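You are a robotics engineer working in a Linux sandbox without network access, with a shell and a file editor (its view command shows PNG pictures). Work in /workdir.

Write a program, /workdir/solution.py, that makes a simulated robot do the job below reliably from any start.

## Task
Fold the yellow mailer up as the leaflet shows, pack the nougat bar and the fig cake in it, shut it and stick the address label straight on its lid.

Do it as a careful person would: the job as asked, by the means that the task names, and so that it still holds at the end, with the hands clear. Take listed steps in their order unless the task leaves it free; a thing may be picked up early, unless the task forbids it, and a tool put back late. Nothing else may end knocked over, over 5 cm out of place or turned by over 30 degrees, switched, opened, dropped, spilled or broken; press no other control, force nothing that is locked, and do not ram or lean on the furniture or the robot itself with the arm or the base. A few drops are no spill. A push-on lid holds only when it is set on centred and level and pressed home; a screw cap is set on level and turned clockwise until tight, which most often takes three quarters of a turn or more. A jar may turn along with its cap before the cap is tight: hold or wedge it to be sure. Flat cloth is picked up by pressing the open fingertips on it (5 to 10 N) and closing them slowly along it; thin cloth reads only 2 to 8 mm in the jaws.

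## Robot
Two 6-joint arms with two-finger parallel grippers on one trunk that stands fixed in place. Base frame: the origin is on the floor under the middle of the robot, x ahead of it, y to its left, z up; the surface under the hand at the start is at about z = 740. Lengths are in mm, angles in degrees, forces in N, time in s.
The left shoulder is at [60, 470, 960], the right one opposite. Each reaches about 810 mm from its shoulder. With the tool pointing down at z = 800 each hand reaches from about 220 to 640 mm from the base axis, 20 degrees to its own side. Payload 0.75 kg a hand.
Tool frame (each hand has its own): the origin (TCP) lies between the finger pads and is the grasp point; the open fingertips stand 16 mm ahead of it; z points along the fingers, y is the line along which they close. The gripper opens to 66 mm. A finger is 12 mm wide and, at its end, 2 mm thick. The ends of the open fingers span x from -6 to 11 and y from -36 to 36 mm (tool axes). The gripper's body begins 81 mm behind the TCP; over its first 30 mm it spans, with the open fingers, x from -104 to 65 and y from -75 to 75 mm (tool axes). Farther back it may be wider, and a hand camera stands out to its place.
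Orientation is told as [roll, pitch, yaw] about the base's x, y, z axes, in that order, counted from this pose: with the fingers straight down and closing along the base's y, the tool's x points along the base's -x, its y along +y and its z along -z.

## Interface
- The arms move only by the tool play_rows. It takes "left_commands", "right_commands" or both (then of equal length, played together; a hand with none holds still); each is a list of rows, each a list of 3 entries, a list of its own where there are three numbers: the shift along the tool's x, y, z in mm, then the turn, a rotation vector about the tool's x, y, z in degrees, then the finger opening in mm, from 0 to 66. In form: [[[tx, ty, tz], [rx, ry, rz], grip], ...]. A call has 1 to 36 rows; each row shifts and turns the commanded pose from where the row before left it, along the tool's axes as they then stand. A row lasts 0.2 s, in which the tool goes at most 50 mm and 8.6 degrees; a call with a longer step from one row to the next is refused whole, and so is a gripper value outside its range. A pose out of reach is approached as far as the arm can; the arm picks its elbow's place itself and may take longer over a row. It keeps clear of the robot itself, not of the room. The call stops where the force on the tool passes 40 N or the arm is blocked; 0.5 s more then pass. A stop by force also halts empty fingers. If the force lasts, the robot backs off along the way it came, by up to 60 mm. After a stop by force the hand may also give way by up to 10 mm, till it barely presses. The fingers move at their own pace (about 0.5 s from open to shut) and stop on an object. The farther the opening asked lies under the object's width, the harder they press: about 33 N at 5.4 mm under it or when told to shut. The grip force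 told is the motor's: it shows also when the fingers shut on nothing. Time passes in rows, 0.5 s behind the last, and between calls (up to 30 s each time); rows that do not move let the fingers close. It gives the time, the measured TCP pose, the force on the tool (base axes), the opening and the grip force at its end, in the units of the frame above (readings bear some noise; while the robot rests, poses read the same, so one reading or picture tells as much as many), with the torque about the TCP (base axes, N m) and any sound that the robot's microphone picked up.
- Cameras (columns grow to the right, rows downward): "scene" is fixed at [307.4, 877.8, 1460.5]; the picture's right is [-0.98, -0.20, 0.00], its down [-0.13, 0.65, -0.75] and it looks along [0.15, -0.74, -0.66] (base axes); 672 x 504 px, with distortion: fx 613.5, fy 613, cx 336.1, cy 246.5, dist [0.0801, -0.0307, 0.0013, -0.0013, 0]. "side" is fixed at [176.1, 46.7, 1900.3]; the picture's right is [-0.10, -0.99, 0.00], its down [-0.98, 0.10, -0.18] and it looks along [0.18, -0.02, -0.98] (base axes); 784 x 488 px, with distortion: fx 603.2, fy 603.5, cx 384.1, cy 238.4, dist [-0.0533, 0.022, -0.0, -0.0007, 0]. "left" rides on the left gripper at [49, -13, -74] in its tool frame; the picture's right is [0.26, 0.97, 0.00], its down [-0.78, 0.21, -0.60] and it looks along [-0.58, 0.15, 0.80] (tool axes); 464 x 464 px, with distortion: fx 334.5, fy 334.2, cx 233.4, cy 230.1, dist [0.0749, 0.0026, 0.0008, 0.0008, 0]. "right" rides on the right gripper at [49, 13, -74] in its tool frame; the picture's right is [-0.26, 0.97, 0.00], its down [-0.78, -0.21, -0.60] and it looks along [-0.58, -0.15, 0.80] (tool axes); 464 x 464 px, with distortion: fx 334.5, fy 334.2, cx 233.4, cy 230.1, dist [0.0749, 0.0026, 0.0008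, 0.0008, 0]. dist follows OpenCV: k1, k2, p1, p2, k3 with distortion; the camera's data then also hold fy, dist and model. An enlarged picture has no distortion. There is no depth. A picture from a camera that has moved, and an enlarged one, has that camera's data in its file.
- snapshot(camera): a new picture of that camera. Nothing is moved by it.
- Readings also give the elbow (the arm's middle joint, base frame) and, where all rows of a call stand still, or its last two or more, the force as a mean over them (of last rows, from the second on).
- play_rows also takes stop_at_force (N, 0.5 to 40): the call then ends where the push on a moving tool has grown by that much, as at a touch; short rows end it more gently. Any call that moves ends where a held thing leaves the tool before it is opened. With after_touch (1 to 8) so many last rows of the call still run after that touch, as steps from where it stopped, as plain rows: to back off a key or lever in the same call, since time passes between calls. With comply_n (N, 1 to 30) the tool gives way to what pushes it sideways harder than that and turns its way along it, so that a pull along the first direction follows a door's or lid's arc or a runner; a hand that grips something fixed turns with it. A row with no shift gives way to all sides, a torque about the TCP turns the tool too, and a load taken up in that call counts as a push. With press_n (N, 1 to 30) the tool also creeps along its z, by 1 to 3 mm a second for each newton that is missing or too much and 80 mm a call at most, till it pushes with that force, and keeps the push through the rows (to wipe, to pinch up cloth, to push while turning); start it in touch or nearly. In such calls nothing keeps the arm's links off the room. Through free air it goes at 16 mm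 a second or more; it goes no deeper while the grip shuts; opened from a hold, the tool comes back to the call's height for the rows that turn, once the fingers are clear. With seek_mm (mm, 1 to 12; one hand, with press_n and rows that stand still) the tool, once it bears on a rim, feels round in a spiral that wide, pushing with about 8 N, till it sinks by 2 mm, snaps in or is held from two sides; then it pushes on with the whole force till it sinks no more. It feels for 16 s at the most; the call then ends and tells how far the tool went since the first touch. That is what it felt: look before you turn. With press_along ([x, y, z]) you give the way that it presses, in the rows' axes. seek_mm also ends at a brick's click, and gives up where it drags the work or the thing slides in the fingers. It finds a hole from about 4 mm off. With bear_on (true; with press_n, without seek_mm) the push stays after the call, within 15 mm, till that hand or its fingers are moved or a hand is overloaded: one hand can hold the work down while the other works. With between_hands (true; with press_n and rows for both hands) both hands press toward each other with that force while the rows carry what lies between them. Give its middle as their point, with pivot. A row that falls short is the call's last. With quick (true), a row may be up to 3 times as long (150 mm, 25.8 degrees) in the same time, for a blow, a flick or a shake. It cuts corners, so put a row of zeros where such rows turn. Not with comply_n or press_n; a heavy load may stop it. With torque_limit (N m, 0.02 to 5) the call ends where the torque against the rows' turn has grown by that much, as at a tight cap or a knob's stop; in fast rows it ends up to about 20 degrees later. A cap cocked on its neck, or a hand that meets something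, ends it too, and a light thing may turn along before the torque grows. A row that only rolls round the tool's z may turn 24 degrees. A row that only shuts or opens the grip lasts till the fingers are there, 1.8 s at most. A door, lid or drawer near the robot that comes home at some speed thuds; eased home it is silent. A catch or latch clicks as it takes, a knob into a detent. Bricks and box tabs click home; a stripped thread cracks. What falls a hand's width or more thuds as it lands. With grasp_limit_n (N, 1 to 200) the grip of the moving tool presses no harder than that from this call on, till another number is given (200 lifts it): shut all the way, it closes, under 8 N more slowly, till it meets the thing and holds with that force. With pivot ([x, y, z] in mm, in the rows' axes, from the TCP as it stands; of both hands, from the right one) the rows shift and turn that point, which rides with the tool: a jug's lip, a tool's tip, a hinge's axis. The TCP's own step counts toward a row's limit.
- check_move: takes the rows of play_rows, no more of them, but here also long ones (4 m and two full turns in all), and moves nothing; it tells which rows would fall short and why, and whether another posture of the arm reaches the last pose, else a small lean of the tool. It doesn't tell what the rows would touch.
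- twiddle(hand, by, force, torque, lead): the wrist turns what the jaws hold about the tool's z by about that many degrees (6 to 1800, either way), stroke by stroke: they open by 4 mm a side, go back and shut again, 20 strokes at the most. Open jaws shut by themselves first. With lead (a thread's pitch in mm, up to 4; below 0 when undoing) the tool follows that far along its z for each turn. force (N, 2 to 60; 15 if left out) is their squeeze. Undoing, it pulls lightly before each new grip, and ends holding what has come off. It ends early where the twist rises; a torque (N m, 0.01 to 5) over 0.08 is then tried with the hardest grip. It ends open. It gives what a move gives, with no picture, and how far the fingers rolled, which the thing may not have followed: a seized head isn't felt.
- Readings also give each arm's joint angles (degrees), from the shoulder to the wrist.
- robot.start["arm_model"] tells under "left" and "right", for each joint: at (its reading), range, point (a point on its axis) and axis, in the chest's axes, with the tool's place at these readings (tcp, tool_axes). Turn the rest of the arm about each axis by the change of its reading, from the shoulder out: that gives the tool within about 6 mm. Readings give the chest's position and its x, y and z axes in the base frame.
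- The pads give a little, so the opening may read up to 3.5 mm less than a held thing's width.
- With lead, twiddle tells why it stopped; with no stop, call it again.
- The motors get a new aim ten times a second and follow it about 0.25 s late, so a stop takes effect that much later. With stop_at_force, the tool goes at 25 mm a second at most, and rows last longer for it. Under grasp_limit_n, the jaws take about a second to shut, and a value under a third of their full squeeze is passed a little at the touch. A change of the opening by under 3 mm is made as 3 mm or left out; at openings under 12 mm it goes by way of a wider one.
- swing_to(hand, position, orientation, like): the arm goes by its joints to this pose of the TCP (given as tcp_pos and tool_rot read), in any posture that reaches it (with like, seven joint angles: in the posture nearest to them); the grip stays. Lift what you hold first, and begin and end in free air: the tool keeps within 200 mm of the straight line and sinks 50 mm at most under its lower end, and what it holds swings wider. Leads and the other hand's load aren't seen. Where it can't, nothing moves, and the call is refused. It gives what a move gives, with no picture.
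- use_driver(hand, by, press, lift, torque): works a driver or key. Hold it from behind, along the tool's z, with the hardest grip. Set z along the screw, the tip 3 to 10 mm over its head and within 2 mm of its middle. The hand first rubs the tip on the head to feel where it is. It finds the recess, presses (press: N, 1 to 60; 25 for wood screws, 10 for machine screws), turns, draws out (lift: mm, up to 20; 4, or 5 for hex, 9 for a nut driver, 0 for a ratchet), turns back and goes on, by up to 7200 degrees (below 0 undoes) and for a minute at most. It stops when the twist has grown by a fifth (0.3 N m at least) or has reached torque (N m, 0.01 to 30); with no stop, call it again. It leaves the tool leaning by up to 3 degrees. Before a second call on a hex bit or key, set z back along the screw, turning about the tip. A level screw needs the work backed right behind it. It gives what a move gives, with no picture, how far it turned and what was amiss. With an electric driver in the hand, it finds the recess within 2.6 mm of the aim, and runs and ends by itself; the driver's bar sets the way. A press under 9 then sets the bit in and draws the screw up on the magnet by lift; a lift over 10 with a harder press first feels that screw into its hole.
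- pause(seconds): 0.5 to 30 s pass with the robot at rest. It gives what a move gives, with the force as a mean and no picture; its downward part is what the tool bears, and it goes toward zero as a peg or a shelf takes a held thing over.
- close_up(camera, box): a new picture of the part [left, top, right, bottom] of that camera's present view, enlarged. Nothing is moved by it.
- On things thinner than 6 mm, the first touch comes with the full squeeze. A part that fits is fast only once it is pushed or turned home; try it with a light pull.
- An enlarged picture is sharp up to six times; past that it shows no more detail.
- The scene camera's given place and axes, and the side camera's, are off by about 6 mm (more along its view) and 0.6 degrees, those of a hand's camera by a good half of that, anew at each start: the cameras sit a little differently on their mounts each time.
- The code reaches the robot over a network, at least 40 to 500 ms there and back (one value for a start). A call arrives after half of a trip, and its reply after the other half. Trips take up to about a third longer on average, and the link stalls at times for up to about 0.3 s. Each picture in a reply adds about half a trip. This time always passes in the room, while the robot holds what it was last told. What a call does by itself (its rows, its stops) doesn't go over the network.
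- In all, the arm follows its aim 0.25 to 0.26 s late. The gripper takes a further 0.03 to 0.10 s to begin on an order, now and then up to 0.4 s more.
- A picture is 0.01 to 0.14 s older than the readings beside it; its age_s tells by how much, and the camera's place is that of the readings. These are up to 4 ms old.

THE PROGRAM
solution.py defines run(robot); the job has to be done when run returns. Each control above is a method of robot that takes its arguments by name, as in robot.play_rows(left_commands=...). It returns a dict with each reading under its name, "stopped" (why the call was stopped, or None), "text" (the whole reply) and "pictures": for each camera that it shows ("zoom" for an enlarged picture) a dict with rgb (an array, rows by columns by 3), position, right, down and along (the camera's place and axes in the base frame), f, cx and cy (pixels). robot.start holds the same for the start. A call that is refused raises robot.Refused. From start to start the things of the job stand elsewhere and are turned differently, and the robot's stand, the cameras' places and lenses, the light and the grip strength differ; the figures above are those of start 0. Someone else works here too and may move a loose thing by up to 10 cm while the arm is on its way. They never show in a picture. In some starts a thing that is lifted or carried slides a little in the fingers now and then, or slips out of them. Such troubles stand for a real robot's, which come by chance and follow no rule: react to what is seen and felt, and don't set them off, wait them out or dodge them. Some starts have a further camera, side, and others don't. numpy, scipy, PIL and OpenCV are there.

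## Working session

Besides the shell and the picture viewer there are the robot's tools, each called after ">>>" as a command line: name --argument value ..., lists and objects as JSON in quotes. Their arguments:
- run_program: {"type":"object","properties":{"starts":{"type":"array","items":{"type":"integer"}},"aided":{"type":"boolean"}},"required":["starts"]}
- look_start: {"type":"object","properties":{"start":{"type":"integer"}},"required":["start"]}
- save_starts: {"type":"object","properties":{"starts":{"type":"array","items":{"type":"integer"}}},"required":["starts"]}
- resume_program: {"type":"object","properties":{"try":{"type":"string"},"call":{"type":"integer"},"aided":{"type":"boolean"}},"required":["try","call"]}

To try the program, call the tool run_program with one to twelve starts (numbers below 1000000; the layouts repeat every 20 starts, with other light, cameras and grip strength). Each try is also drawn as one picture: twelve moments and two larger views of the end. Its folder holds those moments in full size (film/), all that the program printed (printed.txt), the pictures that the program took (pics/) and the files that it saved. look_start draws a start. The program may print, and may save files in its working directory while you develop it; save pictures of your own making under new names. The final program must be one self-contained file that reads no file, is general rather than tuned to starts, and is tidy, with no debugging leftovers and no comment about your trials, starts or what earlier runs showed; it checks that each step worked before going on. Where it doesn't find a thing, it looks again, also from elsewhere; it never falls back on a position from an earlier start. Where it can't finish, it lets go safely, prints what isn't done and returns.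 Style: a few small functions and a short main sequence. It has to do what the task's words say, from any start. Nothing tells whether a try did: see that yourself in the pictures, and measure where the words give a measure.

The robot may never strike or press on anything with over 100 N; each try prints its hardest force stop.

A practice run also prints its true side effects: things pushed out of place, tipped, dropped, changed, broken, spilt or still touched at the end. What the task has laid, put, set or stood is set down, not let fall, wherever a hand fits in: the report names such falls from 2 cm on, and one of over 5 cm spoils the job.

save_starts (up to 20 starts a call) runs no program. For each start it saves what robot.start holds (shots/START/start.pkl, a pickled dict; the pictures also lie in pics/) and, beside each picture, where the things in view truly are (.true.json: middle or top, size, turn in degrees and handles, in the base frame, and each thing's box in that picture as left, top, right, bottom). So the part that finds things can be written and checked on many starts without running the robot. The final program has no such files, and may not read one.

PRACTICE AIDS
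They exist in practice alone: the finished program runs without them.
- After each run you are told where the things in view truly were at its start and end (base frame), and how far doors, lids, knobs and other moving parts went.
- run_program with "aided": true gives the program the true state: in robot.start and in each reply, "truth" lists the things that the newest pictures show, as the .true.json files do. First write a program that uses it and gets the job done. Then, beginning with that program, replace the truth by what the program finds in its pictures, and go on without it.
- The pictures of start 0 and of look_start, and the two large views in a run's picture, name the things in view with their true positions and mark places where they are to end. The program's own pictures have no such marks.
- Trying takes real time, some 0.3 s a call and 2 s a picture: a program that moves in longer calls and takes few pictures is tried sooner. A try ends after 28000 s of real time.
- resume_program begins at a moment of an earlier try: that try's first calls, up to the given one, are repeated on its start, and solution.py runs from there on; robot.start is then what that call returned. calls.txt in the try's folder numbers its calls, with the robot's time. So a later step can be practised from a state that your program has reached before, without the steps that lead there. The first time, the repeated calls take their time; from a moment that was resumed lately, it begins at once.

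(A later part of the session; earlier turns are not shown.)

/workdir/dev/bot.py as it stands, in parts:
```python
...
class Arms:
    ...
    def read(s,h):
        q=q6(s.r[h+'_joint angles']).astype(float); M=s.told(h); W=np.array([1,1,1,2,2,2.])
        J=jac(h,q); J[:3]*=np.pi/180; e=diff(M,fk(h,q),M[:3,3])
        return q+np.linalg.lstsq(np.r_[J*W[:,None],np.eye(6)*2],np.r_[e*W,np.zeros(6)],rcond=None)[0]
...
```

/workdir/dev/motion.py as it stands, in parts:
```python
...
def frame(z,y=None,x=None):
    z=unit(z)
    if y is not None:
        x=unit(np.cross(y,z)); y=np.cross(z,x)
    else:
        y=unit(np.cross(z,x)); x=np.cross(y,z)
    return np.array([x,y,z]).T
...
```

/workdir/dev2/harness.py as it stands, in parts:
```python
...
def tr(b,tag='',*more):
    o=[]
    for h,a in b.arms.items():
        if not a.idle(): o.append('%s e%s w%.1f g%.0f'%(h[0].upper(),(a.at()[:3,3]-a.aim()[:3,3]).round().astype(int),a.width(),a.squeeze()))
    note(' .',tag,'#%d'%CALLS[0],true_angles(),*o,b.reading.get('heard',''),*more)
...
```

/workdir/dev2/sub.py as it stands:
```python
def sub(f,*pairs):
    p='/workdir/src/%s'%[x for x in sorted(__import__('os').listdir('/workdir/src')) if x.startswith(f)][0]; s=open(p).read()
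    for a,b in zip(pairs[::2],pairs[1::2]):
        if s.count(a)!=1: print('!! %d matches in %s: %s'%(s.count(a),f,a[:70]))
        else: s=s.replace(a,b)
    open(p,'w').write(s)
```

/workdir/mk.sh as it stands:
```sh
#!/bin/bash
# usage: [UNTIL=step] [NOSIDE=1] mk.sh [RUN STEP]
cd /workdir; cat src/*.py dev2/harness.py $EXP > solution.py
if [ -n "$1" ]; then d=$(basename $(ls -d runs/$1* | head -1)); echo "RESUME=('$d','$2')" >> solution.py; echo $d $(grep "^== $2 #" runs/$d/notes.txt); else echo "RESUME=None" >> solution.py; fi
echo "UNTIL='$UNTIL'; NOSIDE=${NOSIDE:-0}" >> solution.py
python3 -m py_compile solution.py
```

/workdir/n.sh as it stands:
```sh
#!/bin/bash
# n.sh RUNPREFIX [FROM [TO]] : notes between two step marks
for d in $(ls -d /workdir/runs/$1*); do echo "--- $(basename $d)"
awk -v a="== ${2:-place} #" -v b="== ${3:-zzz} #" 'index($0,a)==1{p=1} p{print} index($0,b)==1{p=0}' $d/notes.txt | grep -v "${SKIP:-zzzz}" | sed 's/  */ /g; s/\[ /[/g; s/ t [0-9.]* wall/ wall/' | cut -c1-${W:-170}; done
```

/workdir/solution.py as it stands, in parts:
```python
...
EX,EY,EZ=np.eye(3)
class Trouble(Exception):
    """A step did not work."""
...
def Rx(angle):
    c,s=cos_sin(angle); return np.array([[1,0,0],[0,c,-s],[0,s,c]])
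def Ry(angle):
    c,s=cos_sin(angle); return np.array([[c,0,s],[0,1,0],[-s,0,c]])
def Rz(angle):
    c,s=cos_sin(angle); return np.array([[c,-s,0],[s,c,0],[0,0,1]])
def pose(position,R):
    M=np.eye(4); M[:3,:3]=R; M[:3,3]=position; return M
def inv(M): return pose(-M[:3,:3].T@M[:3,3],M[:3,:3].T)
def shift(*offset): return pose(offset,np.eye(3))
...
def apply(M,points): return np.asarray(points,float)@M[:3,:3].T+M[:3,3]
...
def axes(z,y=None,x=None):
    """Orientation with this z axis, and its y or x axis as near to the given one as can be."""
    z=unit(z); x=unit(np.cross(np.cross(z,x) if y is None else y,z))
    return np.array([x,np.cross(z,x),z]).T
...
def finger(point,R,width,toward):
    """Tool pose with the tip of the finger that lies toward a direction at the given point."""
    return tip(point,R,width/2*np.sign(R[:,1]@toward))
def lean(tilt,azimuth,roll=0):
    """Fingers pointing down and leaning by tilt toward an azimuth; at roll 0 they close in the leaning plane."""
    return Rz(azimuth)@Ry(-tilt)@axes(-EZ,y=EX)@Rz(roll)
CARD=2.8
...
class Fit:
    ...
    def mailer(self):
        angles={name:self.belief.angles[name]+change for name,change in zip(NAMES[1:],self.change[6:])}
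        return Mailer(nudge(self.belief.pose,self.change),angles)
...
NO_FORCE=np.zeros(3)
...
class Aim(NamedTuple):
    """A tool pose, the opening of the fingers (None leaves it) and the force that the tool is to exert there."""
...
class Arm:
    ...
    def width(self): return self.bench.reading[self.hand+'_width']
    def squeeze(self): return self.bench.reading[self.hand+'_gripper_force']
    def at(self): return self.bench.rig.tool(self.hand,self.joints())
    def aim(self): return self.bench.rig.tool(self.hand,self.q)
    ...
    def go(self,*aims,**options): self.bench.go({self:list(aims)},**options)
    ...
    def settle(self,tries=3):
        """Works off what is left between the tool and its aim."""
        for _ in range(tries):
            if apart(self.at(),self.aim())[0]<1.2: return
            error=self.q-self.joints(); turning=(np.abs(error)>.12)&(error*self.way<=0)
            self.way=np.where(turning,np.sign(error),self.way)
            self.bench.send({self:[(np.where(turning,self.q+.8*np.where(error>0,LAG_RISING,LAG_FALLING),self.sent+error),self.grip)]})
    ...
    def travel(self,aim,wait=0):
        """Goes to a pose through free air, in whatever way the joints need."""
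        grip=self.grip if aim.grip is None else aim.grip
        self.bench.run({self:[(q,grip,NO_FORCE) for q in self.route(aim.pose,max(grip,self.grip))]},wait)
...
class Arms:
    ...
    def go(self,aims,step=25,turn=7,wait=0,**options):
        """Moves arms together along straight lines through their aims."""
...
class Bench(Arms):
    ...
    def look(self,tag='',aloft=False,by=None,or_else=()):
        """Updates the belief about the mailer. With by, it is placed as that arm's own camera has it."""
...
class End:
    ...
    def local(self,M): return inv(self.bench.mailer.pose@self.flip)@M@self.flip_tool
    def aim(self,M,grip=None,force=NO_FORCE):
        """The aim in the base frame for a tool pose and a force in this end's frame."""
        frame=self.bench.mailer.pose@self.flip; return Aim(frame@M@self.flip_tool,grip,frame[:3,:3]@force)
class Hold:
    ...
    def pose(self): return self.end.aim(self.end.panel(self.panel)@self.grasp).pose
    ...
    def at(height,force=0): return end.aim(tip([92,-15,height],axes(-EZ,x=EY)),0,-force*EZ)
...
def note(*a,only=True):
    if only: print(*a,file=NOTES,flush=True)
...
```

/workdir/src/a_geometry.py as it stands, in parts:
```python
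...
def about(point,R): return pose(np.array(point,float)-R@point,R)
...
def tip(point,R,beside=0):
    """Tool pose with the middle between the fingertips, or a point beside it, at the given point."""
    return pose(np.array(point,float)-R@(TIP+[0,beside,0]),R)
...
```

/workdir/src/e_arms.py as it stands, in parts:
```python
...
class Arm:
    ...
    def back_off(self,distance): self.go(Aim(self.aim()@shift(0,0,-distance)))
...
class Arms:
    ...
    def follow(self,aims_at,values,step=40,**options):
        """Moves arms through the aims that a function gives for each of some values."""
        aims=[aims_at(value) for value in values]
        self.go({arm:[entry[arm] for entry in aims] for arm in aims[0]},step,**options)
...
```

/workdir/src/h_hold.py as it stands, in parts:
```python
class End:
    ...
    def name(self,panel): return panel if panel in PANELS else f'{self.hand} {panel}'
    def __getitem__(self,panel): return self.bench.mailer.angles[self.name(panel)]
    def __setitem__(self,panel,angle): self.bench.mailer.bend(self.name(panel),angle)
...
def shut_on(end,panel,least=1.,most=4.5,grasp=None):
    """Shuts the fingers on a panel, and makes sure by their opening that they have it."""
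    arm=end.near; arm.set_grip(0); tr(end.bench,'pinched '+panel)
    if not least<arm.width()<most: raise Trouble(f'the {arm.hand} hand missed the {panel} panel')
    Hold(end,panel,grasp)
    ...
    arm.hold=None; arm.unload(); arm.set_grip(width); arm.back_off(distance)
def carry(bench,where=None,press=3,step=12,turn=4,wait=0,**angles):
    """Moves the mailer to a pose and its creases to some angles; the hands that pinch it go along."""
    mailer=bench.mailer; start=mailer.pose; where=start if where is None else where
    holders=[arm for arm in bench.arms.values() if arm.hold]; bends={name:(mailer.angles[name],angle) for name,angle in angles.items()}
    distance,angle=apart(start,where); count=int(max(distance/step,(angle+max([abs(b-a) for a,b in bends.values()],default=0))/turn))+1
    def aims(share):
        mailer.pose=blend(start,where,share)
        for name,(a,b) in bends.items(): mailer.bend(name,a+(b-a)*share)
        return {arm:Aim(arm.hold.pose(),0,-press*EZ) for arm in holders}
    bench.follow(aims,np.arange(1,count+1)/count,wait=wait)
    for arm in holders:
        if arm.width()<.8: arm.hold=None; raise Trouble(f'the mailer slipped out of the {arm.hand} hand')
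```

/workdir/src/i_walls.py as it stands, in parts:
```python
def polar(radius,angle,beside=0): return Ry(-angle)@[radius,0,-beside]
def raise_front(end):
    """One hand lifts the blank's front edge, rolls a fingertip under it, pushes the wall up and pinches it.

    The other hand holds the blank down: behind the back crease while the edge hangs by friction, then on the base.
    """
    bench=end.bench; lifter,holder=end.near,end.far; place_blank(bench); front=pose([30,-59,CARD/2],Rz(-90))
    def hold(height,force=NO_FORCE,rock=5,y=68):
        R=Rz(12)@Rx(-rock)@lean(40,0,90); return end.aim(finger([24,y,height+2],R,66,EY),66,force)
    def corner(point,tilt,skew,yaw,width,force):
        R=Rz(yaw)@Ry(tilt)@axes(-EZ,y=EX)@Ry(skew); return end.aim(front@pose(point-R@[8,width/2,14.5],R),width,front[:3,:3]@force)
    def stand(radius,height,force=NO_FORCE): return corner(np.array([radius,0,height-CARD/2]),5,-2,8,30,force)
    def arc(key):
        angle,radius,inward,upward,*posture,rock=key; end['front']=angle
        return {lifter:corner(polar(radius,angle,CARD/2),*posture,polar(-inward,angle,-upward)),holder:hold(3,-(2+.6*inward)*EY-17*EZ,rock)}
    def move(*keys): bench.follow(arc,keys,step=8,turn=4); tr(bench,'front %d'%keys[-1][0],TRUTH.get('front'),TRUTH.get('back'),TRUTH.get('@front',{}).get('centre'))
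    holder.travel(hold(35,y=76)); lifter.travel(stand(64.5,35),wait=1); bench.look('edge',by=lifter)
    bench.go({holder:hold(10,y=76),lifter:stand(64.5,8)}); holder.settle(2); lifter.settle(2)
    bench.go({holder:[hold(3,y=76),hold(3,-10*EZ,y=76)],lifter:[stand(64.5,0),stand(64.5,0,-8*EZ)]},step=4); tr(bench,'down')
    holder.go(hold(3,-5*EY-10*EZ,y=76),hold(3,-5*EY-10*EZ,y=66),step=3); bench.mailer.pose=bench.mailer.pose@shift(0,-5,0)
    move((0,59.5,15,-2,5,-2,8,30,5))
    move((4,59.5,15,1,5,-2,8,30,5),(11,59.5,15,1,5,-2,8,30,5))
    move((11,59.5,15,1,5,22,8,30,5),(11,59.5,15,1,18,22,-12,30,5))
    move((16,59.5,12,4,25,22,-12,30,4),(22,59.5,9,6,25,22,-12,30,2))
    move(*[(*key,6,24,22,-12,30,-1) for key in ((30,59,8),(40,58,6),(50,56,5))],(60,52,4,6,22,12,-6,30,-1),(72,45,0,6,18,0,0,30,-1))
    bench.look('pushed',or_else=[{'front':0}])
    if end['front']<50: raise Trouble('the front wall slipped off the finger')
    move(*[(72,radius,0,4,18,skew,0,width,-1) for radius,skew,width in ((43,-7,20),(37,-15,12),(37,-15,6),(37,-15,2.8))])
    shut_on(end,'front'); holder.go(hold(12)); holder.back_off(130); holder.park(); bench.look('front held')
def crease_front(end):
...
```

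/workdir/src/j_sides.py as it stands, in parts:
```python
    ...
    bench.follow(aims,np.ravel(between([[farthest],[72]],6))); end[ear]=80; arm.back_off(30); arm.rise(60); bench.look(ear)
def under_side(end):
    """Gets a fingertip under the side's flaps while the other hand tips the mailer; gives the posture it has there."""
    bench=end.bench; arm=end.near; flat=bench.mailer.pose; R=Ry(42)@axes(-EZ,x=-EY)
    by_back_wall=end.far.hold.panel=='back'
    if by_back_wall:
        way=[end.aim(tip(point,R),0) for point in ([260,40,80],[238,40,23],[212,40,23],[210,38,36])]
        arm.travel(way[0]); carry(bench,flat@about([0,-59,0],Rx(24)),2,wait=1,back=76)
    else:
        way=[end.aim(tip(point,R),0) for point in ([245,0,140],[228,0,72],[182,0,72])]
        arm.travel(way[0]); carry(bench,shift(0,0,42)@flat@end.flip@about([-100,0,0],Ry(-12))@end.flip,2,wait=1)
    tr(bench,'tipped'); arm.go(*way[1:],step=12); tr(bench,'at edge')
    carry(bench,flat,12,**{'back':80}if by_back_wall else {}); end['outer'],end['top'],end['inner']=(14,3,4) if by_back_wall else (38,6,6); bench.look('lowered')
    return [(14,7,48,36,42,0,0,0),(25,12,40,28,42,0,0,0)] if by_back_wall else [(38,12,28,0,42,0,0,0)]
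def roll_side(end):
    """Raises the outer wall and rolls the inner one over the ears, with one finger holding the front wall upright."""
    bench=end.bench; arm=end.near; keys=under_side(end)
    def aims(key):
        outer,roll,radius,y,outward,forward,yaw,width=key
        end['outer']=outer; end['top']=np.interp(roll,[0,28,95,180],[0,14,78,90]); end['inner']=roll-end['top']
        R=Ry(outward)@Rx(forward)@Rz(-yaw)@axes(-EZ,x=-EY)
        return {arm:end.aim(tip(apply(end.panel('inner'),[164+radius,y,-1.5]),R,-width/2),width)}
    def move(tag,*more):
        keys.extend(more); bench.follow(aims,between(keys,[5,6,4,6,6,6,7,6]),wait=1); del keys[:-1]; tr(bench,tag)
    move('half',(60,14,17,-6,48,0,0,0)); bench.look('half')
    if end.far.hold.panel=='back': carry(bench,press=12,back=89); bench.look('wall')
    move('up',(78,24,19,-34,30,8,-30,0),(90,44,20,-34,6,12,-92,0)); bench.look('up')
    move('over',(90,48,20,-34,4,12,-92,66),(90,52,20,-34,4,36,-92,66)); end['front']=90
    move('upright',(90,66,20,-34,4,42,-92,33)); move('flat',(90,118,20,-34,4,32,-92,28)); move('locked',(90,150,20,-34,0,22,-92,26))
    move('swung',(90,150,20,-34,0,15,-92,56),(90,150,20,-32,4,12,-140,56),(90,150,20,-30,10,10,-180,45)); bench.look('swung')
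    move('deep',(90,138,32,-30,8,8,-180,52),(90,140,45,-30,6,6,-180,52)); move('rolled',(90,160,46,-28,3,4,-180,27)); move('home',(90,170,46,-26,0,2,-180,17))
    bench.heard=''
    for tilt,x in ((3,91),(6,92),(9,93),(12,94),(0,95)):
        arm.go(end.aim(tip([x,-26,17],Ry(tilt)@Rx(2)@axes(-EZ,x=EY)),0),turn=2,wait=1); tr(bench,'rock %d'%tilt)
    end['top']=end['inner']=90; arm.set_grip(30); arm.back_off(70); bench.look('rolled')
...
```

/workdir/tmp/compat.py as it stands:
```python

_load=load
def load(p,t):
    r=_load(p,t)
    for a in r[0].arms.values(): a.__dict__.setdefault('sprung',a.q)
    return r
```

>>> resume_program --try "063_start14" --call 58 --aided true

```text
start 14: the program ran to its end; ended at 206 s after 45 calls; force stops 0; side effects: sweets box is still touched; sweets box back is still touched; picture: runs/066_start14/film.png
truly, at the start (base frame, mm): yellow mailer middle [311.0, 121.0, 741.0], turned -84.0 degrees; nougat bar middle [556.0, 412.0, 748.0], turned -69.0 degrees; yellow mailer inside top [315.0, 121.0, 743.0], turned -84.0 degrees; fig cake middle [407.0, 398.0, 749.0], turned 109.0 degrees; address label middle [466.0, -327.0, 816.0], turned -55.0 degrees; yellow mailer right outer wall middle [323.0, -6.0, 741.0], turned to -0.0 degrees (shut 90.0, open 0.0); yellow mailer right front ear middle [236.0, -8.0, 741.0], turned to -0.0 degrees (shut 90.0, open 0.0); yellow mailer right wall top middle [326.0, -39.0, 741.0], turned to 0.0 degrees (shut 90.0, open 0.0); yellow mailer right inner wall middle [329.0, -71.0, 741.0], turned to 0.0 degrees (shut 90.0, open 0.0); yellow mailer right back ear middle [409.0, 9.0, 741.0], turned to 0.0 degrees (shut 90.0, open 0.0); yellow mailer left back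 ear middle [386.0, 250.0, 741.0], turned to 0.0 degrees (shut 90.0, open 0.0); yellow mailer front wall middle [223.0, 112.0, 741.0], turned to 0.0 degrees (shut 90.0, open 0.0); yellow mailer left lid wing middle [476.0, 246.0, 741.0], turned to 0.0 degrees (shut 90.0, open 0.0); yellow mailer left inner wall middle [292.0, 313.0, 741.0], turned to 0.0 degrees (shut 90.0, open 0.0); yellow mailer left wall top middle [295.0, 281.0, 741.0], turned to 0.0 degrees (shut 90.0, open 0.0); yellow mailer back wall middle [399.0, 130.0, 741.0], turned to -0.0 degrees (shut 90.0, open 0.0)
truly, at the end (base frame, mm): yellow mailer middle [405.0, 14.0, 741.0], turned -97.0 degrees; nougat bar middle [556.0, 412.0, 748.0], turned -69.0 degrees; yellow mailer inside top [409.0, 14.0, 743.0], turned -97.0 degrees; fig cake middle [407.0, 398.0, 749.0], turned 109.0 degrees; address label middle [466.0, -327.0, 816.0], turned -55.0 degrees; yellow mailer back wall middle [492.0, 3.0, 741.0], turned to -0.0 degrees (shut 90.0, open 0.0); yellow mailer front wall middle [317.0, 26.0, 742.0], turned to 1.2 degrees (shut 90.0, open 0.0); yellow mailer left outer wall middle [421.0, 141.0, 742.0], turned to 0.4 degrees (shut 90.0, open 0.0); yellow mailer left back ear middle [506.0, 123.0, 742.0], turned to 0.0 degrees (shut 90.0, open 0.0); yellow mailer left front ear middle [334.0, 146.0, 742.0], turned to 0.0 degrees (shut 90.0, open 0.0); yellow mailer left wall top middle [425.0, 174.0, 742.0], turned to 0.2 degrees (shut 90.0, open 0.0); yellow mailer lid middle [579.0, -8.0, 741.0], turned to 0.0 degrees (shut 90.0, open 0.0); yellow mailer right outer wall middle [388.0, -113.0, 742.0], turned to 0.4 degrees (shut 90.0, open 0.0); yellow mailer right back ear middle [476.0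, -117.0, 742.0], turned to 0.1 degrees (shut 90.0, open 0.0); yellow mailer right front ear middle [303.0, -95.0, 742.0], turned to 0.0 degrees (shut 90.0, open 0.0); yellow mailer left lid wing middle [594.0, 100.0, 742.0], turned to 0.0 degrees (shut 90.0, open 0.0)
truly, parts that move: yellow mailer right outer wall turns from 90 (shut) to 0 (open) degrees: -0 at the start, -0 to 0.5 on the way, 0.4 at the end; yellow mailer right front ear turns from 90 (shut) to 0 (open) degrees: -0 at the start, -0 to -0 on the way, 0 at the end; yellow mailer right wall top turns from 90 (shut) to 0 (open) degrees: 0 at the start, 0 to 0.1 on the way, -0 at the end; yellow mailer right inner wall turns from 90 (shut) to 0 (open) degrees: 0 at the start, 0 to 0 on the way, 0 at the end; yellow mailer right back ear turns from 90 (shut) to 0 (open) degrees: 0 at the start, 0 to 0.1 on the way, 0.1 at the end; yellow mailer left back ear turns from 90 (shut) to 0 (open) degrees: 0 at the start, 0 to 0 on the way, 0 at the end; yellow mailer front wall turns from 90 (shut) to 0 (open) degrees: 0 at the start, 0 to 1.3 on the way, 1.2 at the end; yellow mailer left lid wing turns from 90 (shut) to 0 (open) degrees: 0 at the start, 0 to 0 on the way, 0 at the end
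TROUBLE front the front wall slipped off the finger
```

```bash
cd /workdir && SKIP="^plan\|^spots\|dragged" ./n.sh 066 front
```

```text
--- 066_start14
== front #58 wall 1
look edge #88 scsileri 0.91 [407 18 0 -97] e[-2 5 0] 
 . down #94 L e[0 2 -1] w29.6 g0 R e[0 0 1] w65.5 g0 
 . front 0 #96 L e[8 3 1] w32.4 g7 R e[2 1 0] w65.9 g0 -0.0 0.1 [322.0, 24.0, 742.0]
 . front 11 #97 back=2 L e[7 5 -5] w31.6 g5 R e[2 1 0] w65.9 g0 0.1 1.7 [322.0, 24.0, 746.0]
 . front 11 #98 L e[28 9 1] w30.0 g0 R e[1 1 1] w65.9 g0 1.3 0.0 [322.0, 24.0, 742.0]
 . front 22 #99 L e[20 5 3] w30.0 g0 R e[-3 2 1] w65.9 g0 1.2 0.0 [318.0, 25.0, 742.0]
 . front 72 #100 L e[9 2 1] w29.6 g0 R e[-5 2 2] w65.5 g0 1.2 -0.0 [317.0, 26.0, 742.0]
look pushed #103 scsile 0.90 [402 20 0 -97] e[-3 6 0] 
TROUBLE the front wall slipped off the finger #103
```

```bash
cd /workdir && cat tmp/compat.py > tmp/x1.py && cat >> tmp/x1.py <<'EOF'
def raise_front(end):
    bench=end.bench; lifter,holder=end.near,end.far; front=pose([30,-59,CARD/2],Rz(-90))
    for H,rock,N,sg in ((16,9,15,1),(16,9,15,-1),(20,11,11,1)):
        cx=8 if sg>0 else -3
        def hold(height,force=NO_FORCE,y=68):
            R=Rz(12)@Rx(-rock)@lean(40,0,90); return end.aim(finger([24,y,height+2],R,66,EY),66,force)
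        def corner(r,z,tilt,skew,yaw,force=NO_FORCE):
            R=Rz(sg*yaw)@Ry(tilt)@axes(-EZ,y=EX)@Ry(sg*skew); return end.aim(front@pose([r,0,z-1.4]-R@[cx,15,14.5],R),30,front[:3,:3]@force)
        holder.travel(hold(35,y=76)); lifter.travel(corner(64.5,35,5,-2,8),wait=1); bench.look('edge',by=lifter)
        bench.go({holder:hold(10,y=76),lifter:corner(64.5,8,5,-2,8)}); holder.settle(2); lifter.settle(2)
        bench.go({holder:[hold(3,y=76),hold(3,-10*EZ,y=76)],lifter:[corner(64.5,0,5,-2,8),corner(64.5,0,5,-2,8,-6*EZ)]},step=4)
        def log(tag):
            A=inv(front)@end.local(lifter.at()); f,b=TRUTH.get('front',0),TRUTH.get('back',0)
            note('  ',tag,'A',apply(A,[cx,lifter.width()/2,14.5])+[0,0,1.4],'g%.1f'%lifter.squeeze(),'f',f,'b',b,'edge %.1f'%(177*np.sin(np.radians(b))+59.5*np.sin(np.radians(f))),TRUTH.get('yellow mailer',{}).get('centre'))
        note('TRIAL',H,rock,N,sg); log('down')
        holder.go(hold(3,-7*EY-10*EZ,y=76),hold(3,-7*EY-10*EZ,y=68),step=3); bench.mailer.pose=bench.mailer.pose@shift(0,-5,0); log('drag')
        bench.go({lifter:corner(59.5,0,5,-2,8,-N*EX-2*EZ),holder:hold(3,-(2+.6*N)*EY-17*EZ)}); log('load')
        for k in ((H/2,5,-2,8),(H,5,-2,8),(H,5,6,8),(H,5,14,8),(H,5,22,8),(H,9,22,2),(H,13,22,-4),(H,18,22,-12),(H+6,25,22,-12),(H+12,25,22,-12)):
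            lifter.go(corner(59.5,*k,-N*EX+EZ),turn=4); log(k)
            if lifter.squeeze()<.5: break
        bench.go({lifter:Aim(lifter.at()),holder:hold(3)}); bench.go({lifter:corner(80,35,5,-2,8),holder:hold(35)})
    raise Trouble('end')
EOF
EXP=tmp/x1.py ./mk.sh 063_start14 front; sed -i 's/^    bench=end.bench; lifter,holder=end.near,end.far; front=pose(\[30,-59,CARD\/2\],Rz(-90))$/&; bench.mailer.pose=bench.mailer.pose/' solution.py
```

```text
063_start14 == front #58 t 142.0 wall 263
```

>>> resume_program --try "063_start14" --call 58 --aided true

```text
start 14: the program ran to its end; ended at 234 s after 72 calls; force stops 0; side effects: none; picture: runs/067_start14/film.png
truly, at the start (base frame, mm): yellow mailer middle [311.0, 121.0, 741.0], turned -84.0 degrees; nougat bar middle [556.0, 412.0, 748.0], turned -69.0 degrees; yellow mailer inside top [315.0, 121.0, 743.0], turned -84.0 degrees; fig cake middle [407.0, 398.0, 749.0], turned 109.0 degrees; address label middle [466.0, -327.0, 816.0], turned -55.0 degrees; yellow mailer right outer wall middle [323.0, -6.0, 741.0], turned to -0.0 degrees (shut 90.0, open 0.0); yellow mailer right front ear middle [236.0, -8.0, 741.0], turned to -0.0 degrees (shut 90.0, open 0.0); yellow mailer right wall top middle [326.0, -39.0, 741.0], turned to 0.0 degrees (shut 90.0, open 0.0); yellow mailer right inner wall middle [329.0, -71.0, 741.0], turned to 0.0 degrees (shut 90.0, open 0.0); yellow mailer right back ear middle [409.0, 9.0, 741.0], turned to 0.0 degrees (shut 90.0, open 0.0); yellow mailer left back ear middle [386.0, 250.0, 741.0], turned to 0.0 degrees (shut 90.0, open 0.0); yellow mailer front wall middle [223.0, 112.0, 741.0], turned to 0.0 degrees (shut 90.0, open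 0.0); yellow mailer left lid wing middle [476.0, 246.0, 741.0], turned to 0.0 degrees (shut 90.0, open 0.0); yellow mailer left inner wall middle [292.0, 313.0, 741.0], turned to 0.0 degrees (shut 90.0, open 0.0); yellow mailer left wall top middle [295.0, 281.0, 741.0], turned to 0.0 degrees (shut 90.0, open 0.0); yellow mailer back wall middle [399.0, 130.0, 741.0], turned to -0.0 degrees (shut 90.0, open 0.0)
truly, at the end (base frame, mm): yellow mailer middle [426.0, 34.0, 742.0], turned -90.0 degrees; nougat bar middle [556.0, 412.0, 748.0], turned -69.0 degrees; yellow mailer inside top [430.0, 34.0, 743.0], turned -90.0 degrees; fig cake middle [407.0, 398.0, 749.0], turned 109.0 degrees; address label middle [466.0, -327.0, 816.0], turned -55.0 degrees; yellow mailer front wall middle [338.0, 35.0, 742.0], turned to 1.0 degrees (shut 90.0, open 0.0); yellow mailer back wall middle [515.0, 33.0, 742.0], turned to -0.0 degrees (shut 90.0, open 0.0); yellow mailer left front ear middle [340.0, 156.0, 742.0], turned to 0.1 degrees (shut 90.0, open 0.0); yellow mailer left outer wall middle [427.0, 162.0, 742.0], turned to 0.2 degrees (shut 90.0, open 0.0); yellow mailer left back ear middle [514.0, 154.0, 742.0], turned to 0.0 degrees (shut 90.0, open 0.0); yellow mailer left wall top middle [428.0, 195.0, 742.0], turned to -0.1 degrees (shut 90.0, open 0.0); yellow mailer right outer wall middle [425.0, -94.0, 742.0], turned to 0.2 degrees (shut 90.0, open 0.0); yellow mailer right front ear middle [338.0, -86.0, 742.0], turned to 0.2 degrees (shut 90.0, open 0.0); yellow mailer lid middle [602.0, 33.0, 742.0], turned to 0.1 degrees (shut 90.0, open 0.0); yellow mailer right back ear middle [512.0, -88.0, 742.0], turned to 0.0 degrees (shut 90.0, open 0.0); yellow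 mailer left inner wall middle [428.0, 227.0, 742.0], turned to 0.0 degrees (shut 90.0, open 0.0)
truly, parts that move: yellow mailer right outer wall turns from 90 (shut) to 0 (open) degrees: -0 at the start, -0 to 1.8 on the way, 0.2 at the end; yellow mailer right front ear turns from 90 (shut) to 0 (open) degrees: -0 at the start, -0 to 0.2 on the way, 0.2 at the end; yellow mailer right wall top turns from 90 (shut) to 0 (open) degrees: 0 at the start, 0 to 0.1 on the way, 0.1 at the end; yellow mailer right inner wall turns from 90 (shut) to 0 (open) degrees: 0 at the start, 0 to 0 on the way, -0 at the end; yellow mailer right back ear turns from 90 (shut) to 0 (open) degrees: 0 at the start, 0 to 0 on the way, 0 at the end; yellow mailer left back ear turns from 90 (shut) to 0 (open) degrees: 0 at the start, 0 to 0 on the way, 0 at the end; yellow mailer front wall turns from 90 (shut) to 0 (open) degrees: 0 at the start, 0 to 7.2 on the way, 1 at the end; yellow mailer left lid wing turns from 90 (shut) to 0 (open) degrees: 0 at the start, 0 to 0 on the way, 0 at the end
TROUBLE front end
```

```bash
cd /workdir && SKIP="^plan\|^spots\|dragged" ./n.sh 067 front
```

```text
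--- 067_start14
== front #58 wall 1
look edge #64 scsileri 0.91 [415 41 0 -90] e[-2 6 0] 
TRIAL 16 9 15 1
 down A [64.6 2.4 -0.5] g0.4 f -0.0 b -0.0 edge -0.0 [417.0, 35.0, 741.0]
 drag A [59.7 2.4 -0.5] g0.5 f -0.0 b -0.0 edge -0.0 [417.0, 35.0, 741.0]
 load A [52.3 2.3 1.6] g8.8 f -0.0 b 0.5 edge 1.5 [418.0, 35.0, 742.0]
 (8.0, 5, -2, 8) A [52.5 2.1 5.9] g7.3 f -0.0 b 1.8 edge 5.6 [418.0, 35.0, 743.0]
 (16, 5, -2, 8) A [52. 2.4 14.9] g6.0 f 1.4 b 4.3 edge 14.7 [418.0, 35.0, 746.0]
 (16, 5, 6, 8) A [51.8 2.1 16.6] g6.5 f 2.7 b 4.5 edge 16.7 [418.0, 35.0, 746.0]
 (16, 5, 14, 8) A [49.4 5. 18.2] g0.1 f 0.9 b 0.0 edge 0.9 [418.0, 35.0, 742.0]
look edge #84 scsileri 0.88 [416 39 0 -89] e[-3 6 1] 
TRIAL 16 9 15 -1
 down A [64.5 2.2 -0.8] g0.1 f -0.0 b -0.0 edge -0.0 [418.0, 33.0, 742.0]
 drag A [59.6 2.3 -0.8] g0.1 f -0.0 b -0.0 edge -0.0 [418.0, 33.0, 741.0]
 load A [53.5 3.3 0.1] g7.0 f -0.0 b 0.1 edge 0.3 [417.0, 34.0, 742.0]
 (8.0, 5, -2, 8) A [53.7 3.3 5.1] g7.7 f -0.0 b 1.7 edge 5.3 [418.0, 34.0, 743.0]
 (16, 5, -2, 8) A [53.3 3.4 13.8] g6.9 f 0.9 b 4.2 edge 13.9 [418.0, 34.0, 746.0]
 (16, 5, 6, 8) A [53.4 3.2 13.5] g6.3 f 0.9 b 4.1 edge 13.6 [418.0, 34.0, 746.0]
 (16, 5, 14, 8) A [53.3 3.2 14.3] g6.0 f 1.1 b 4.2 edge 14.1 [418.0, 34.0, 746.0]
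 (16, 5, 22, 8) A [53.2 3. 14.6] g6.1 f 2.5 b 3.8 edge 14.3 [418.0, 34.0, 745.0]
 (16, 9, 22, 2) A [53.5 3.1 14.7] g7.2 f 2.5 b 3.8 edge 14.3 [418.0, 34.0, 745.0]
 (16, 13, 22, -4) A [54.5 3.1 14.8] g7.2 f 2.5 b 3.9 edge 14.6 [418.0, 34.0, 745.0]
 (16, 18, 22, -12) A [55.5 3.2 13.5] g8.0 f 2.5 b 3.5 edge 13.4 [418.0, 34.0, 745.0]
 (22, 25, 22, -12) A [53.6 5. 22.5] g2.9 f 2.5 b 6.9 edge 23.9 [418.0, 34.0, 749.0]
 (28, 25, 22, -12) A [51.9 4.6 28.2] g3.8 f 6.8 b 7.9 edge 31.4 [418.0, 34.0, 750.0]
look edge #110 scsileri 0.91 [418 41 0 -90] e[-3 6 0] 
TRIAL 20 11 11 1
 down A [64.5 3.3 -0.5] g0.0 f -0.0 b -0.0 edge -0.0 [421.0, 35.0, 741.0]
 drag A [59.8 3.1 -0.4] g0.2 f -0.0 b -0.0 edge -0.0 [421.0, 35.0, 741.0]
 load A [52.8 5.3 0.4] g6.2 f -0.0 b 0.1 edge 0.3 [421.0, 35.0, 742.0]
 (10.0, 5, -2, 8) A [52.5 5.4 9.1] g4.9 f 0.1 b 3.0 edge 9.4 [421.0, 35.0, 745.0]
 (20, 5, -2, 8) A [51.8 5.5 18.5] g4.5 f 1.7 b 5.5 edge 18.7 [421.0, 35.0, 747.0]
 (20, 5, 6, 8) A [52. 4.6 19.3] g3.8 f 2.7 b 5.5 edge 19.8 [421.0, 35.0, 747.0]
 (20, 5, 14, 8) A [51.8 4.2 19.3] g4.7 f 2.7 b 5.5 edge 19.8 [421.0, 35.0, 747.0]
 (20, 5, 22, 8) A [52.1 4.3 19.9] g2.1 f 2.7 b 5.5 edge 19.8 [421.0, 35.0, 747.0]
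 (20, 9, 22, 2) A [52.2 4.4 17.7] g3.8 f 2.7 b 4.7 edge 17.3 [421.0, 35.0, 746.0]
 (20, 13, 22, -4) A [53. 4.4 18.5] g4.4 f 2.7 b 5.1 edge 18.5 [421.0, 35.0, 747.0]
 (20, 18, 22, -12) A [54.4 3.6 18.2] g5.1 f 2.7 b 5.0 edge 18.2 [421.0, 35.0, 747.0]
 (26, 25, 22, -12) A [48.7 5. 25. ] g2.2 f 4.9 b 9.5 edge 34.3 [422.0, 35.0, 751.0]
 (32, 25, 22, -12) A [47.5 7.1 27.8] g2.2 f 7.2 b 9.6 edge 37.0 [422.0, 35.0, 751.0]
TROUBLE end #130
```

```bash
cd /workdir && cat > tmp/p1.py <<'EOF'
exec(open('/workdir/dev2/sub.py').read())
s=open('/workdir/src/i_walls.py').read(); a=s.index('    def hold(height'); b=s.index("    shut_on(end,'front')")
s=s[:a]+'''    def hold(height,force=NO_FORCE,rock=9):
        return end.aim(finger([24,70,height],Rz(12)@Rx(-rock)@lean(40,0,90),66,EY),66,force)
    def corner(point,tilt,skew,yaw,width,force):
        R=Rz(yaw)@Ry(tilt)@axes(-EZ,y=EX)@Ry(skew); return end.aim(front@pose(point-R@[-3,width/2,14.5],R),width,front[:3,:3]@force)
    def stand(height,force=NO_FORCE): return corner(np.array([64.5,0,height-CARD/2]),5,2,-8,30,force)
    def arc(key):
        angle,radius,inward,upward,*posture,rock=key; end['front']=angle
        return {lifter:corner(polar(radius,angle,CARD/2),*posture,polar(-inward,angle,-upward)),holder:hold(5,-(2+.5*inward)*EY-17*EZ,rock)}
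    def move(*keys): bench.follow(arc,keys,step=8,turn=4); tr(bench,'front %d'%keys[-1][0],TRUTH.get('back'),TRUTH.get('@front',{}).get('centre'))
    holder.travel(hold(37)); lifter.travel(stand(35),wait=1); bench.look('edge',by=lifter)
    bench.go({holder:hold(12),lifter:stand(8)}); holder.settle(2); lifter.settle(2)
    bench.go({holder:[hold(5),hold(5,-17*EZ)],lifter:[stand(0),stand(0,-6*EZ)]},step=4)
    move((0,60,16,-2,5,2,-8,30,9)); move((4,60,16,1,5,2,-8,30,9),(13,60,16,1,5,2,-8,30,9))
    move((13,60,16,1,5,-20,-8,30,9),(13,60,16,1,18,-20,13,30,9))
    move((20,59.5,13,3,25,-20,13,30,8),(26,59.5,10,6,26,-20,13,30,3))
    move(*[(*key,7,26,-20,13,30,-1) for key in ((32,59,8),(40,58,6),(50,56,5))],(60,52,4,7,24,-17,6,30,-1),(72,45,0,7,18,-15,0,30,-1))
    bench.look('pushed',or_else=[{'front':0}])
    if end['front']<45: raise Trouble('the front wall slipped off the finger')
    move(*[(72,radius,0,6,18,-15,0,width,-1) for radius,width in ((43,20),(36,12),(36,6),(36,2.8))])
'''+s[b:]
s=s.replace("holder.go(hold(12)); holder.back_off(130)","holder.go(hold(15)); holder.back_off(130)")
open('/workdir/src/i_walls.py','w').write(s)
EOF
python3 tmp/p1.py; EXP=tmp/compat.py ./mk.sh 063_start14 front
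```

```text
063_start14 == front #58 t 142.0 wall 263
```

>>> resume_program --try "063_start14" --call 58 --aided true

```text
start 14: the program ran to its end; ended at 412 s after 160 calls; force stops 0; side effects: sweets box back is still touched; picture: runs/068_start14/film.png
truly, at the start (base frame, mm): yellow mailer middle [311.0, 121.0, 741.0], turned -84.0 degrees; nougat bar middle [556.0, 412.0, 748.0], turned -69.0 degrees; yellow mailer inside top [315.0, 121.0, 743.0], turned -84.0 degrees; fig cake middle [407.0, 398.0, 749.0], turned 109.0 degrees; address label middle [466.0, -327.0, 816.0], turned -55.0 degrees; yellow mailer right outer wall middle [323.0, -6.0, 741.0], turned to -0.0 degrees (shut 90.0, open 0.0); yellow mailer right front ear middle [236.0, -8.0, 741.0], turned to -0.0 degrees (shut 90.0, open 0.0); yellow mailer right wall top middle [326.0, -39.0, 741.0], turned to 0.0 degrees (shut 90.0, open 0.0); yellow mailer right inner wall middle [329.0, -71.0, 741.0], turned to 0.0 degrees (shut 90.0, open 0.0); yellow mailer right back ear middle [409.0, 9.0, 741.0], turned to 0.0 degrees (shut 90.0, open 0.0); yellow mailer left back ear middle [386.0, 250.0, 741.0], turned to 0.0 degrees (shut 90.0, open 0.0); yellow mailer front wall middle [223.0, 112.0, 741.0], turned to 0.0 degrees (shut 90.0, open 0.0); yellow mailer left lid wing middle [476.0, 246.0, 741.0], turned to 0.0 degrees (shut 90.0, open 0.0); yellow mailer left inner wall middle [292.0, 313.0, 741.0], turned to 0.0 degrees (shut 90.0, open 0.0); yellow mailer left wall top middle [295.0, 281.0, 741.0], turned to 0.0 degrees (shut 90.0, open 0.0); yellow mailer back wall middle [399.0, 130.0, 741.0], turned to -0.0 degrees (shut 90.0, open 0.0)
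truly, at the end (base frame, mm): yellow mailer middle [452.0, 28.0, 741.0], turned -91.0 degrees; nougat bar middle [556.0, 412.0, 748.0], turned -69.0 degrees; yellow mailer inside top [456.0, 28.0, 743.0], turned -91.0 degrees; fig cake middle [407.0, 398.0, 749.0], turned 109.0 degrees; address label middle [466.0, -327.0, 816.0], turned -55.0 degrees; yellow mailer left front ear middle [406.0, 138.0, 775.0], turned to 54.8 degrees (shut 90.0, open 0.0); yellow mailer right back ear middle [508.0, -94.0, 770.0], turned to 0.1 degrees (shut 90.0, open 0.0); yellow mailer left outer wall middle [454.0, 156.0, 742.0], turned to 0.0 degrees (shut 90.0, open 0.0); yellow mailer left back ear middle [487.0, 130.0, 769.0], turned to 72.7 degrees (shut 90.0, open 0.0); yellow mailer right lid wing middle [505.0, -82.0, 859.0], turned to 0.2 degrees (shut 90.0, open 0.0); yellow mailer left wall top middle [455.0, 188.0, 742.0], turned to 0.5 degrees (shut 90.0, open 0.0); yellow mailer right outer wall middle [450.0, -100.0, 742.0], turned to 0.1 degrees (shut 90.0, open 0.0); yellow mailer back wall middle [510.0, 27.0, 771.0], turned to 92.2 degrees (shut 90.0, open 0.0); yellow mailer right wall top middle [449.0, -133.0, 742.0], turned to 0.0 degrees (shut 90.0, open 0.0); yellow mailer front wall middle [383.0, 29.0, 769.0], turned to 70.7 degrees (shut 90.0, open 0.0); yellow mailer left inner wall middle [455.0, 221.0, 742.0], turned to 0.7 degrees (shut 90.0, open 0.0)
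truly, parts that move: yellow mailer right outer wall turns from 90 (shut) to 0 (open) degrees: -0 at the start, -0 to 0.9 on the way, 0.1 at the end; yellow mailer right front ear turns from 90 (shut) to 0 (open) degrees: -0 at the start, -7.3 to -0 on the way, -1.2 at the end; yellow mailer right wall top turns from 90 (shut) to 0 (open) degrees: 0 at the start, 0 to 0.1 on the way, 0 at the end; yellow mailer right inner wall turns from 90 (shut) to 0 (open) degrees: 0 at the start, 0 to 0 on the way, 0 at the end; yellow mailer right back ear turns from 90 (shut) to 0 (open) degrees: 0 at the start, 0 to 0.1 on the way, 0.1 at the end; yellow mailer left back ear turns from 90 (shut) to 0 (open) degrees: 0 at the start, 0 to 141.3 on the way, 72.7 at the end; yellow mailer front wall turns from 90 (shut) to 0 (open) degrees: 0 at the start, 0 to 141.2 on the way, 70.7 at the end; yellow mailer left lid wing turns from 90 (shut) to 0 (open) degrees: 0 at the start, 0 to 0.3 on the way, 0.3 at the end
TROUBLE left hold the left hand missed the outer panel
```

```bash
cd /workdir && SKIP="^plan\|^spots\|dragged" ./n.sh 068 front
```

```text
--- 068_start14
== front #58 wall 1
look edge #88 scsileri 0.91 [407 19 0 -97] e[-2 5 0] 
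 . front 0 #95 L e[5 1 3] w32.8 g10 R e[-1 -1 1] w65.9 g0 0.6 [323.0, 25.0, 743.0]
 . front 13 #96 back=3 L e[4 1 -4] w32.0 g7 R e[-1 -1 1] w65.9 g0 2.7 [323.0, 25.0, 748.0]
 . front 13 #97 front=2 L e[3 5 -7] w32.4 g8 R e[-1 0 1] w65.9 g1 1.0 [325.0, 27.0, 745.0]
 . front 26 #98 front=21 back=3 L e[9 4 -3] w30.8 g3 R e[0 0 1] w65.5 g0 3.2 [331.0, 29.0, 760.0]
 . front 72 #99 front=72 L e[6 3 1] w30.8 g2 R e[-2 1 2] w65.5 g0 -0.0 [347.0, 27.0, 769.0]
look pushed #102 scsile 0.83 [412 22 0 -99] e[-2 5 0] front=73
 . front 72 #103 front=74 L e[6 1 4] w3.1 g3 R e[-1 2 2] w65.9 g0 -0.0 [354.0, 32.0, 770.0]
 . pinched front #104 front=72 L e[6 1 3] w2.3 g33 R e[-1 2 2] w65.9 g0 
look front held #111 scsileri 0.92 [422 26 0 -99] e[-3 5 0] front=68
== crease #111 wall 226
 . over #114 front=141 feL=-7 feR=-7 L e[0 1 -5] w2.7 g33 
look creased #119 scsileri 0.95 [328 46 0 -86] e[-2 6 0] front=97
== back #119 wall 279
 . tipped #123 front=57 L e[1 1 1] w2.0 g33 
 . around #126 front=56 L e[1 0 5] w2.0 g33 R e[0 1 0] w60.1 g0 
 . pinched back #128 front=62 back=9 L e[1 0 6] w2.0 g32 R e[3 2 4] w2.0 g33 
 . half #129 front=81 back=36 wiR=2 L e[-1 -1 -4] w2.0 g34 R e[2 1 3] w2.3 g34 
 . down #130 front=94 back=76 L e[1 2 -1] w2.0 g33 R e[-1 3 4] w2.0 g33 
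 . over #135 front=74 back=106 R e[-3 4 5] w2.0 g32 
look walls #142 scsileri 0.85 [448 34 0 -90] e[-3 6 0] front=74 back=88
== left ears #142 wall 439
 . ear in #145 front=69 back=88 feL=138 L e[3 0 0] w0.0 g25 R e[-3 6 5] w2.0 g33 
look front ear #152 scsileri 0.87 [448 34 0 -90] e[-3 6 0] front=70 back=88 feL=78(72)
 . ear in #155 back=88 beL=141 feL=72 L e[0 1 -4] w0.0 g26 R e[-3 6 5] w2.0 g32 
look back ear #162 scsileri 0.87 [448 33 0 -90] e[-3 6 0] front=70 back=88 beL=74 feL=77(72)
== left side #162 wall 574
 . tipped #164 front=69 back=82 L e[1 -1 2] w0.0 g25 R e[-2 1 -5] w2.0 g33 
 . at edge #165 back=82 ouL=4 toL=2 inL=2 beL=73 L e[-1 3 -1] w0.0 g25 R e[-1 0 -5] w2.0 g33 
look lowered #169 scsiri 0.86 [447 29 0 -90] e[-3 6 0] front=69 back=78 beL=73 feL=77
 . half #170 back=78 beL=73 feL=71 L e[1 0 -1] w0.0 g25 R e[-1 3 5] w2.3 g33 
look half #174 scsileri 0.64 [448 30 0 -90] e[-3 6 0] front=69 back=78 ouL=62(0)? toL=8(0)? inL=8(1)? beL=74 feL=77(71)
look wall #179 scsileri 0.61 [448 30 0 -89] e[-3 6 0] front=69 back=91 ouL=63(0)? toL=9(0)? inL=9(1)? beL=74 feL=77(71)
 . up #180 front=69 back=92 beL=73 feL=71 L e[1 1 -3] w0.0 g25 R e[-3 4 4] w2.0 g33 
look up #184 scsileri 0.64 [448 29 0 -89] e[-3 5 0] front=69 back=92 ouL=100(0) toL=29? inL=15? beL=74 feL=75(71)
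 . over #185 front=69 back=92 beL=73 feL=71 L e[2 1 -3] w65.9 g0 R e[-3 4 4] w2.0 g33 
 . upright #186 front=91 back=92 beL=73 feL=71 L e[1 2 -3] w33.1 g1 R e[-2 4 4] w2.0 g33 
 . flat #187 front=90 back=92 beL=73 feL=71 L e[1 0 -2] w27.3 g1 R e[-2 4 4] w2.0 g32 
 . locked #188 front=86 back=92 beL=73 feL=71 L e[0 1 -3] w27.3 g0 R e[-2 4 4] w2.0 g33 
 . swung #189 front=75 back=92 beL=73 feL=71 L e[2 1 -1] w44.9 g0 R e[-2 4 4] w2.0 g32 
look swung #192 scsiri 0.71 [451 31 0 -91] e[-3 6 0] front=75 back=93 ouL=99(0)? toL=84(0)? inL=63(1)? beL=74 feL=75(71)?
 . deep #193 front=75 back=92 beL=73 feL=71 L e[1 2 -3] w51.9 g0 R e[-2 4 4] w2.0 g32 
 . rolled #194 front=75 back=92 beL=73 feL=79 L e[1 3 -3] w26.9 g0 R e[-2 4 4] w2.0 g33 
 . home #195 front=74 back=92 beL=73 feL=84 L e[0 2 -3] w17.2 g0 R e[-2 4 4] w2.0 g33 
 . rock 3 #196 front=75 back=92 beL=73 feL=89 L e[0 2 -4] w2.0 g33 R e[-2 4 4] w2.0 g33 
 . rock 6 #197 front=75 back=92 beL=73 feL=88 L e[1 2 -4] w2.3 g34 R e[-2 4 4] w2.0 g33 
 . rock 9 #198 front=75 back=92 beL=73 feL=86 L e[1 3 -4] w3.1 g33 R e[-3 5 4] w2.0 g33 
 . rock 12 #199 front=75 back=92 beL=73 feL=86 L e[2 2 -5] w5.9 g33 R e[-4 5 4] w2.0 g33 
 . rock 0 #200 front=74 back=92 beL=73 feL=89 L e[0 2 -4] w2.0 g33 R e[-4 6 4] w2.0 g33 
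look rolled #206 scsileri 0.49 [450 33 0 -91] e[-2 5 0] front=73 back=92 ouL=99(0) toL=91(0)? inL=92? beL=77(73) feL=73
== left top #206 wall 841
 . pressed #211 back=92 beL=73 feL=64 L e[-6 9 -30] w0.0 g26 R e[-4 6 4] w2.0 g33 
== left hold #212 wall 872
 . pinched outer #218 front=71 back=92 beL=73 feL=55 L e[2 -2 1] w0.0 g26 R e[-4 6 4] w2.0 g33 
TROUBLE the left hand missed the outer panel #218
```

```bash
cd /workdir && cat > tmp/p1.py <<'EOF'
exec(open('/workdir/dev2/sub.py').read())
s=open('/workdir/src/j_sides.py').read(); a=s.index('def under_side'); b=s.index("def roll_side")
s=s[:a]+'''def under_side(end):
    """Gets a finger under the side's flaps while the other hand tips the mailer, and keeps it under their edge as it is set down."""
    bench=end.bench; arm=end.near; flat=bench.mailer.pose; frame=flat@end.flip; by_back_wall=end.far.hold.panel=='back'
    if by_back_wall: y,height,tipped=24,16,flat@about([0,-59,0],Rx(36))
    else: y,height,tipped=0,72,shift(0,0,52)@frame@about([-100,0,0],Ry(-12))@end.flip
    def at(x,z): return Aim(frame@tip([x,y,z],Ry(42)@axes(-EZ,x=-EY))@end.flip_tool,0)
    def under_edge():
        x,_,z=apply(inv(frame)@bench.mailer.pose@end.flip,[98,y*1.5,0]); return {arm:at(x+np.sqrt(121**2-(height+30-z)**2)-12,height)}
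    arm.travel(at(255,height+60)); carry(bench,tipped,2,wait=1,**{'back':76} if by_back_wall else {}); tr(bench,'tipped')
    arm.go(at(234,height),under_edge()[arm],step=12); tr(bench,'at edge')
    carry(bench,flat,10,step=8,along=under_edge,**{'back':80} if by_back_wall else {}); tr(bench,'lowered')
    return [(8,4,35,y,42,0,0,0),(30,8,24,y-10,42,0,0,0)] if by_back_wall else [(50,10,22,y,42,0,0,0)]
'''+s[b:]
s=s.replace("bench.look('half')\n","bench.look('half',or_else=[end.named(outer=0,top=0,inner=0)])\n    if end['outer']<40: raise Trouble('the side flaps slipped off the finger')\n")
open('/workdir/src/j_sides.py','w').write(s)
sub('h',"wait=0,**angles):","wait=0,along=dict,**angles):","-press*EZ) for arm in holders}","-press*EZ) for arm in holders}|along()",
"    def __getitem__","    def named(self,**angles): return {self.name(panel):angle for panel,angle in angles.items()}\n    def __getitem__")
EOF
python3 tmp/p1.py; ./mk.sh 068_start14 "left side"
```

```text
068_start14 == left side #162 t 314.6 wall 574
```

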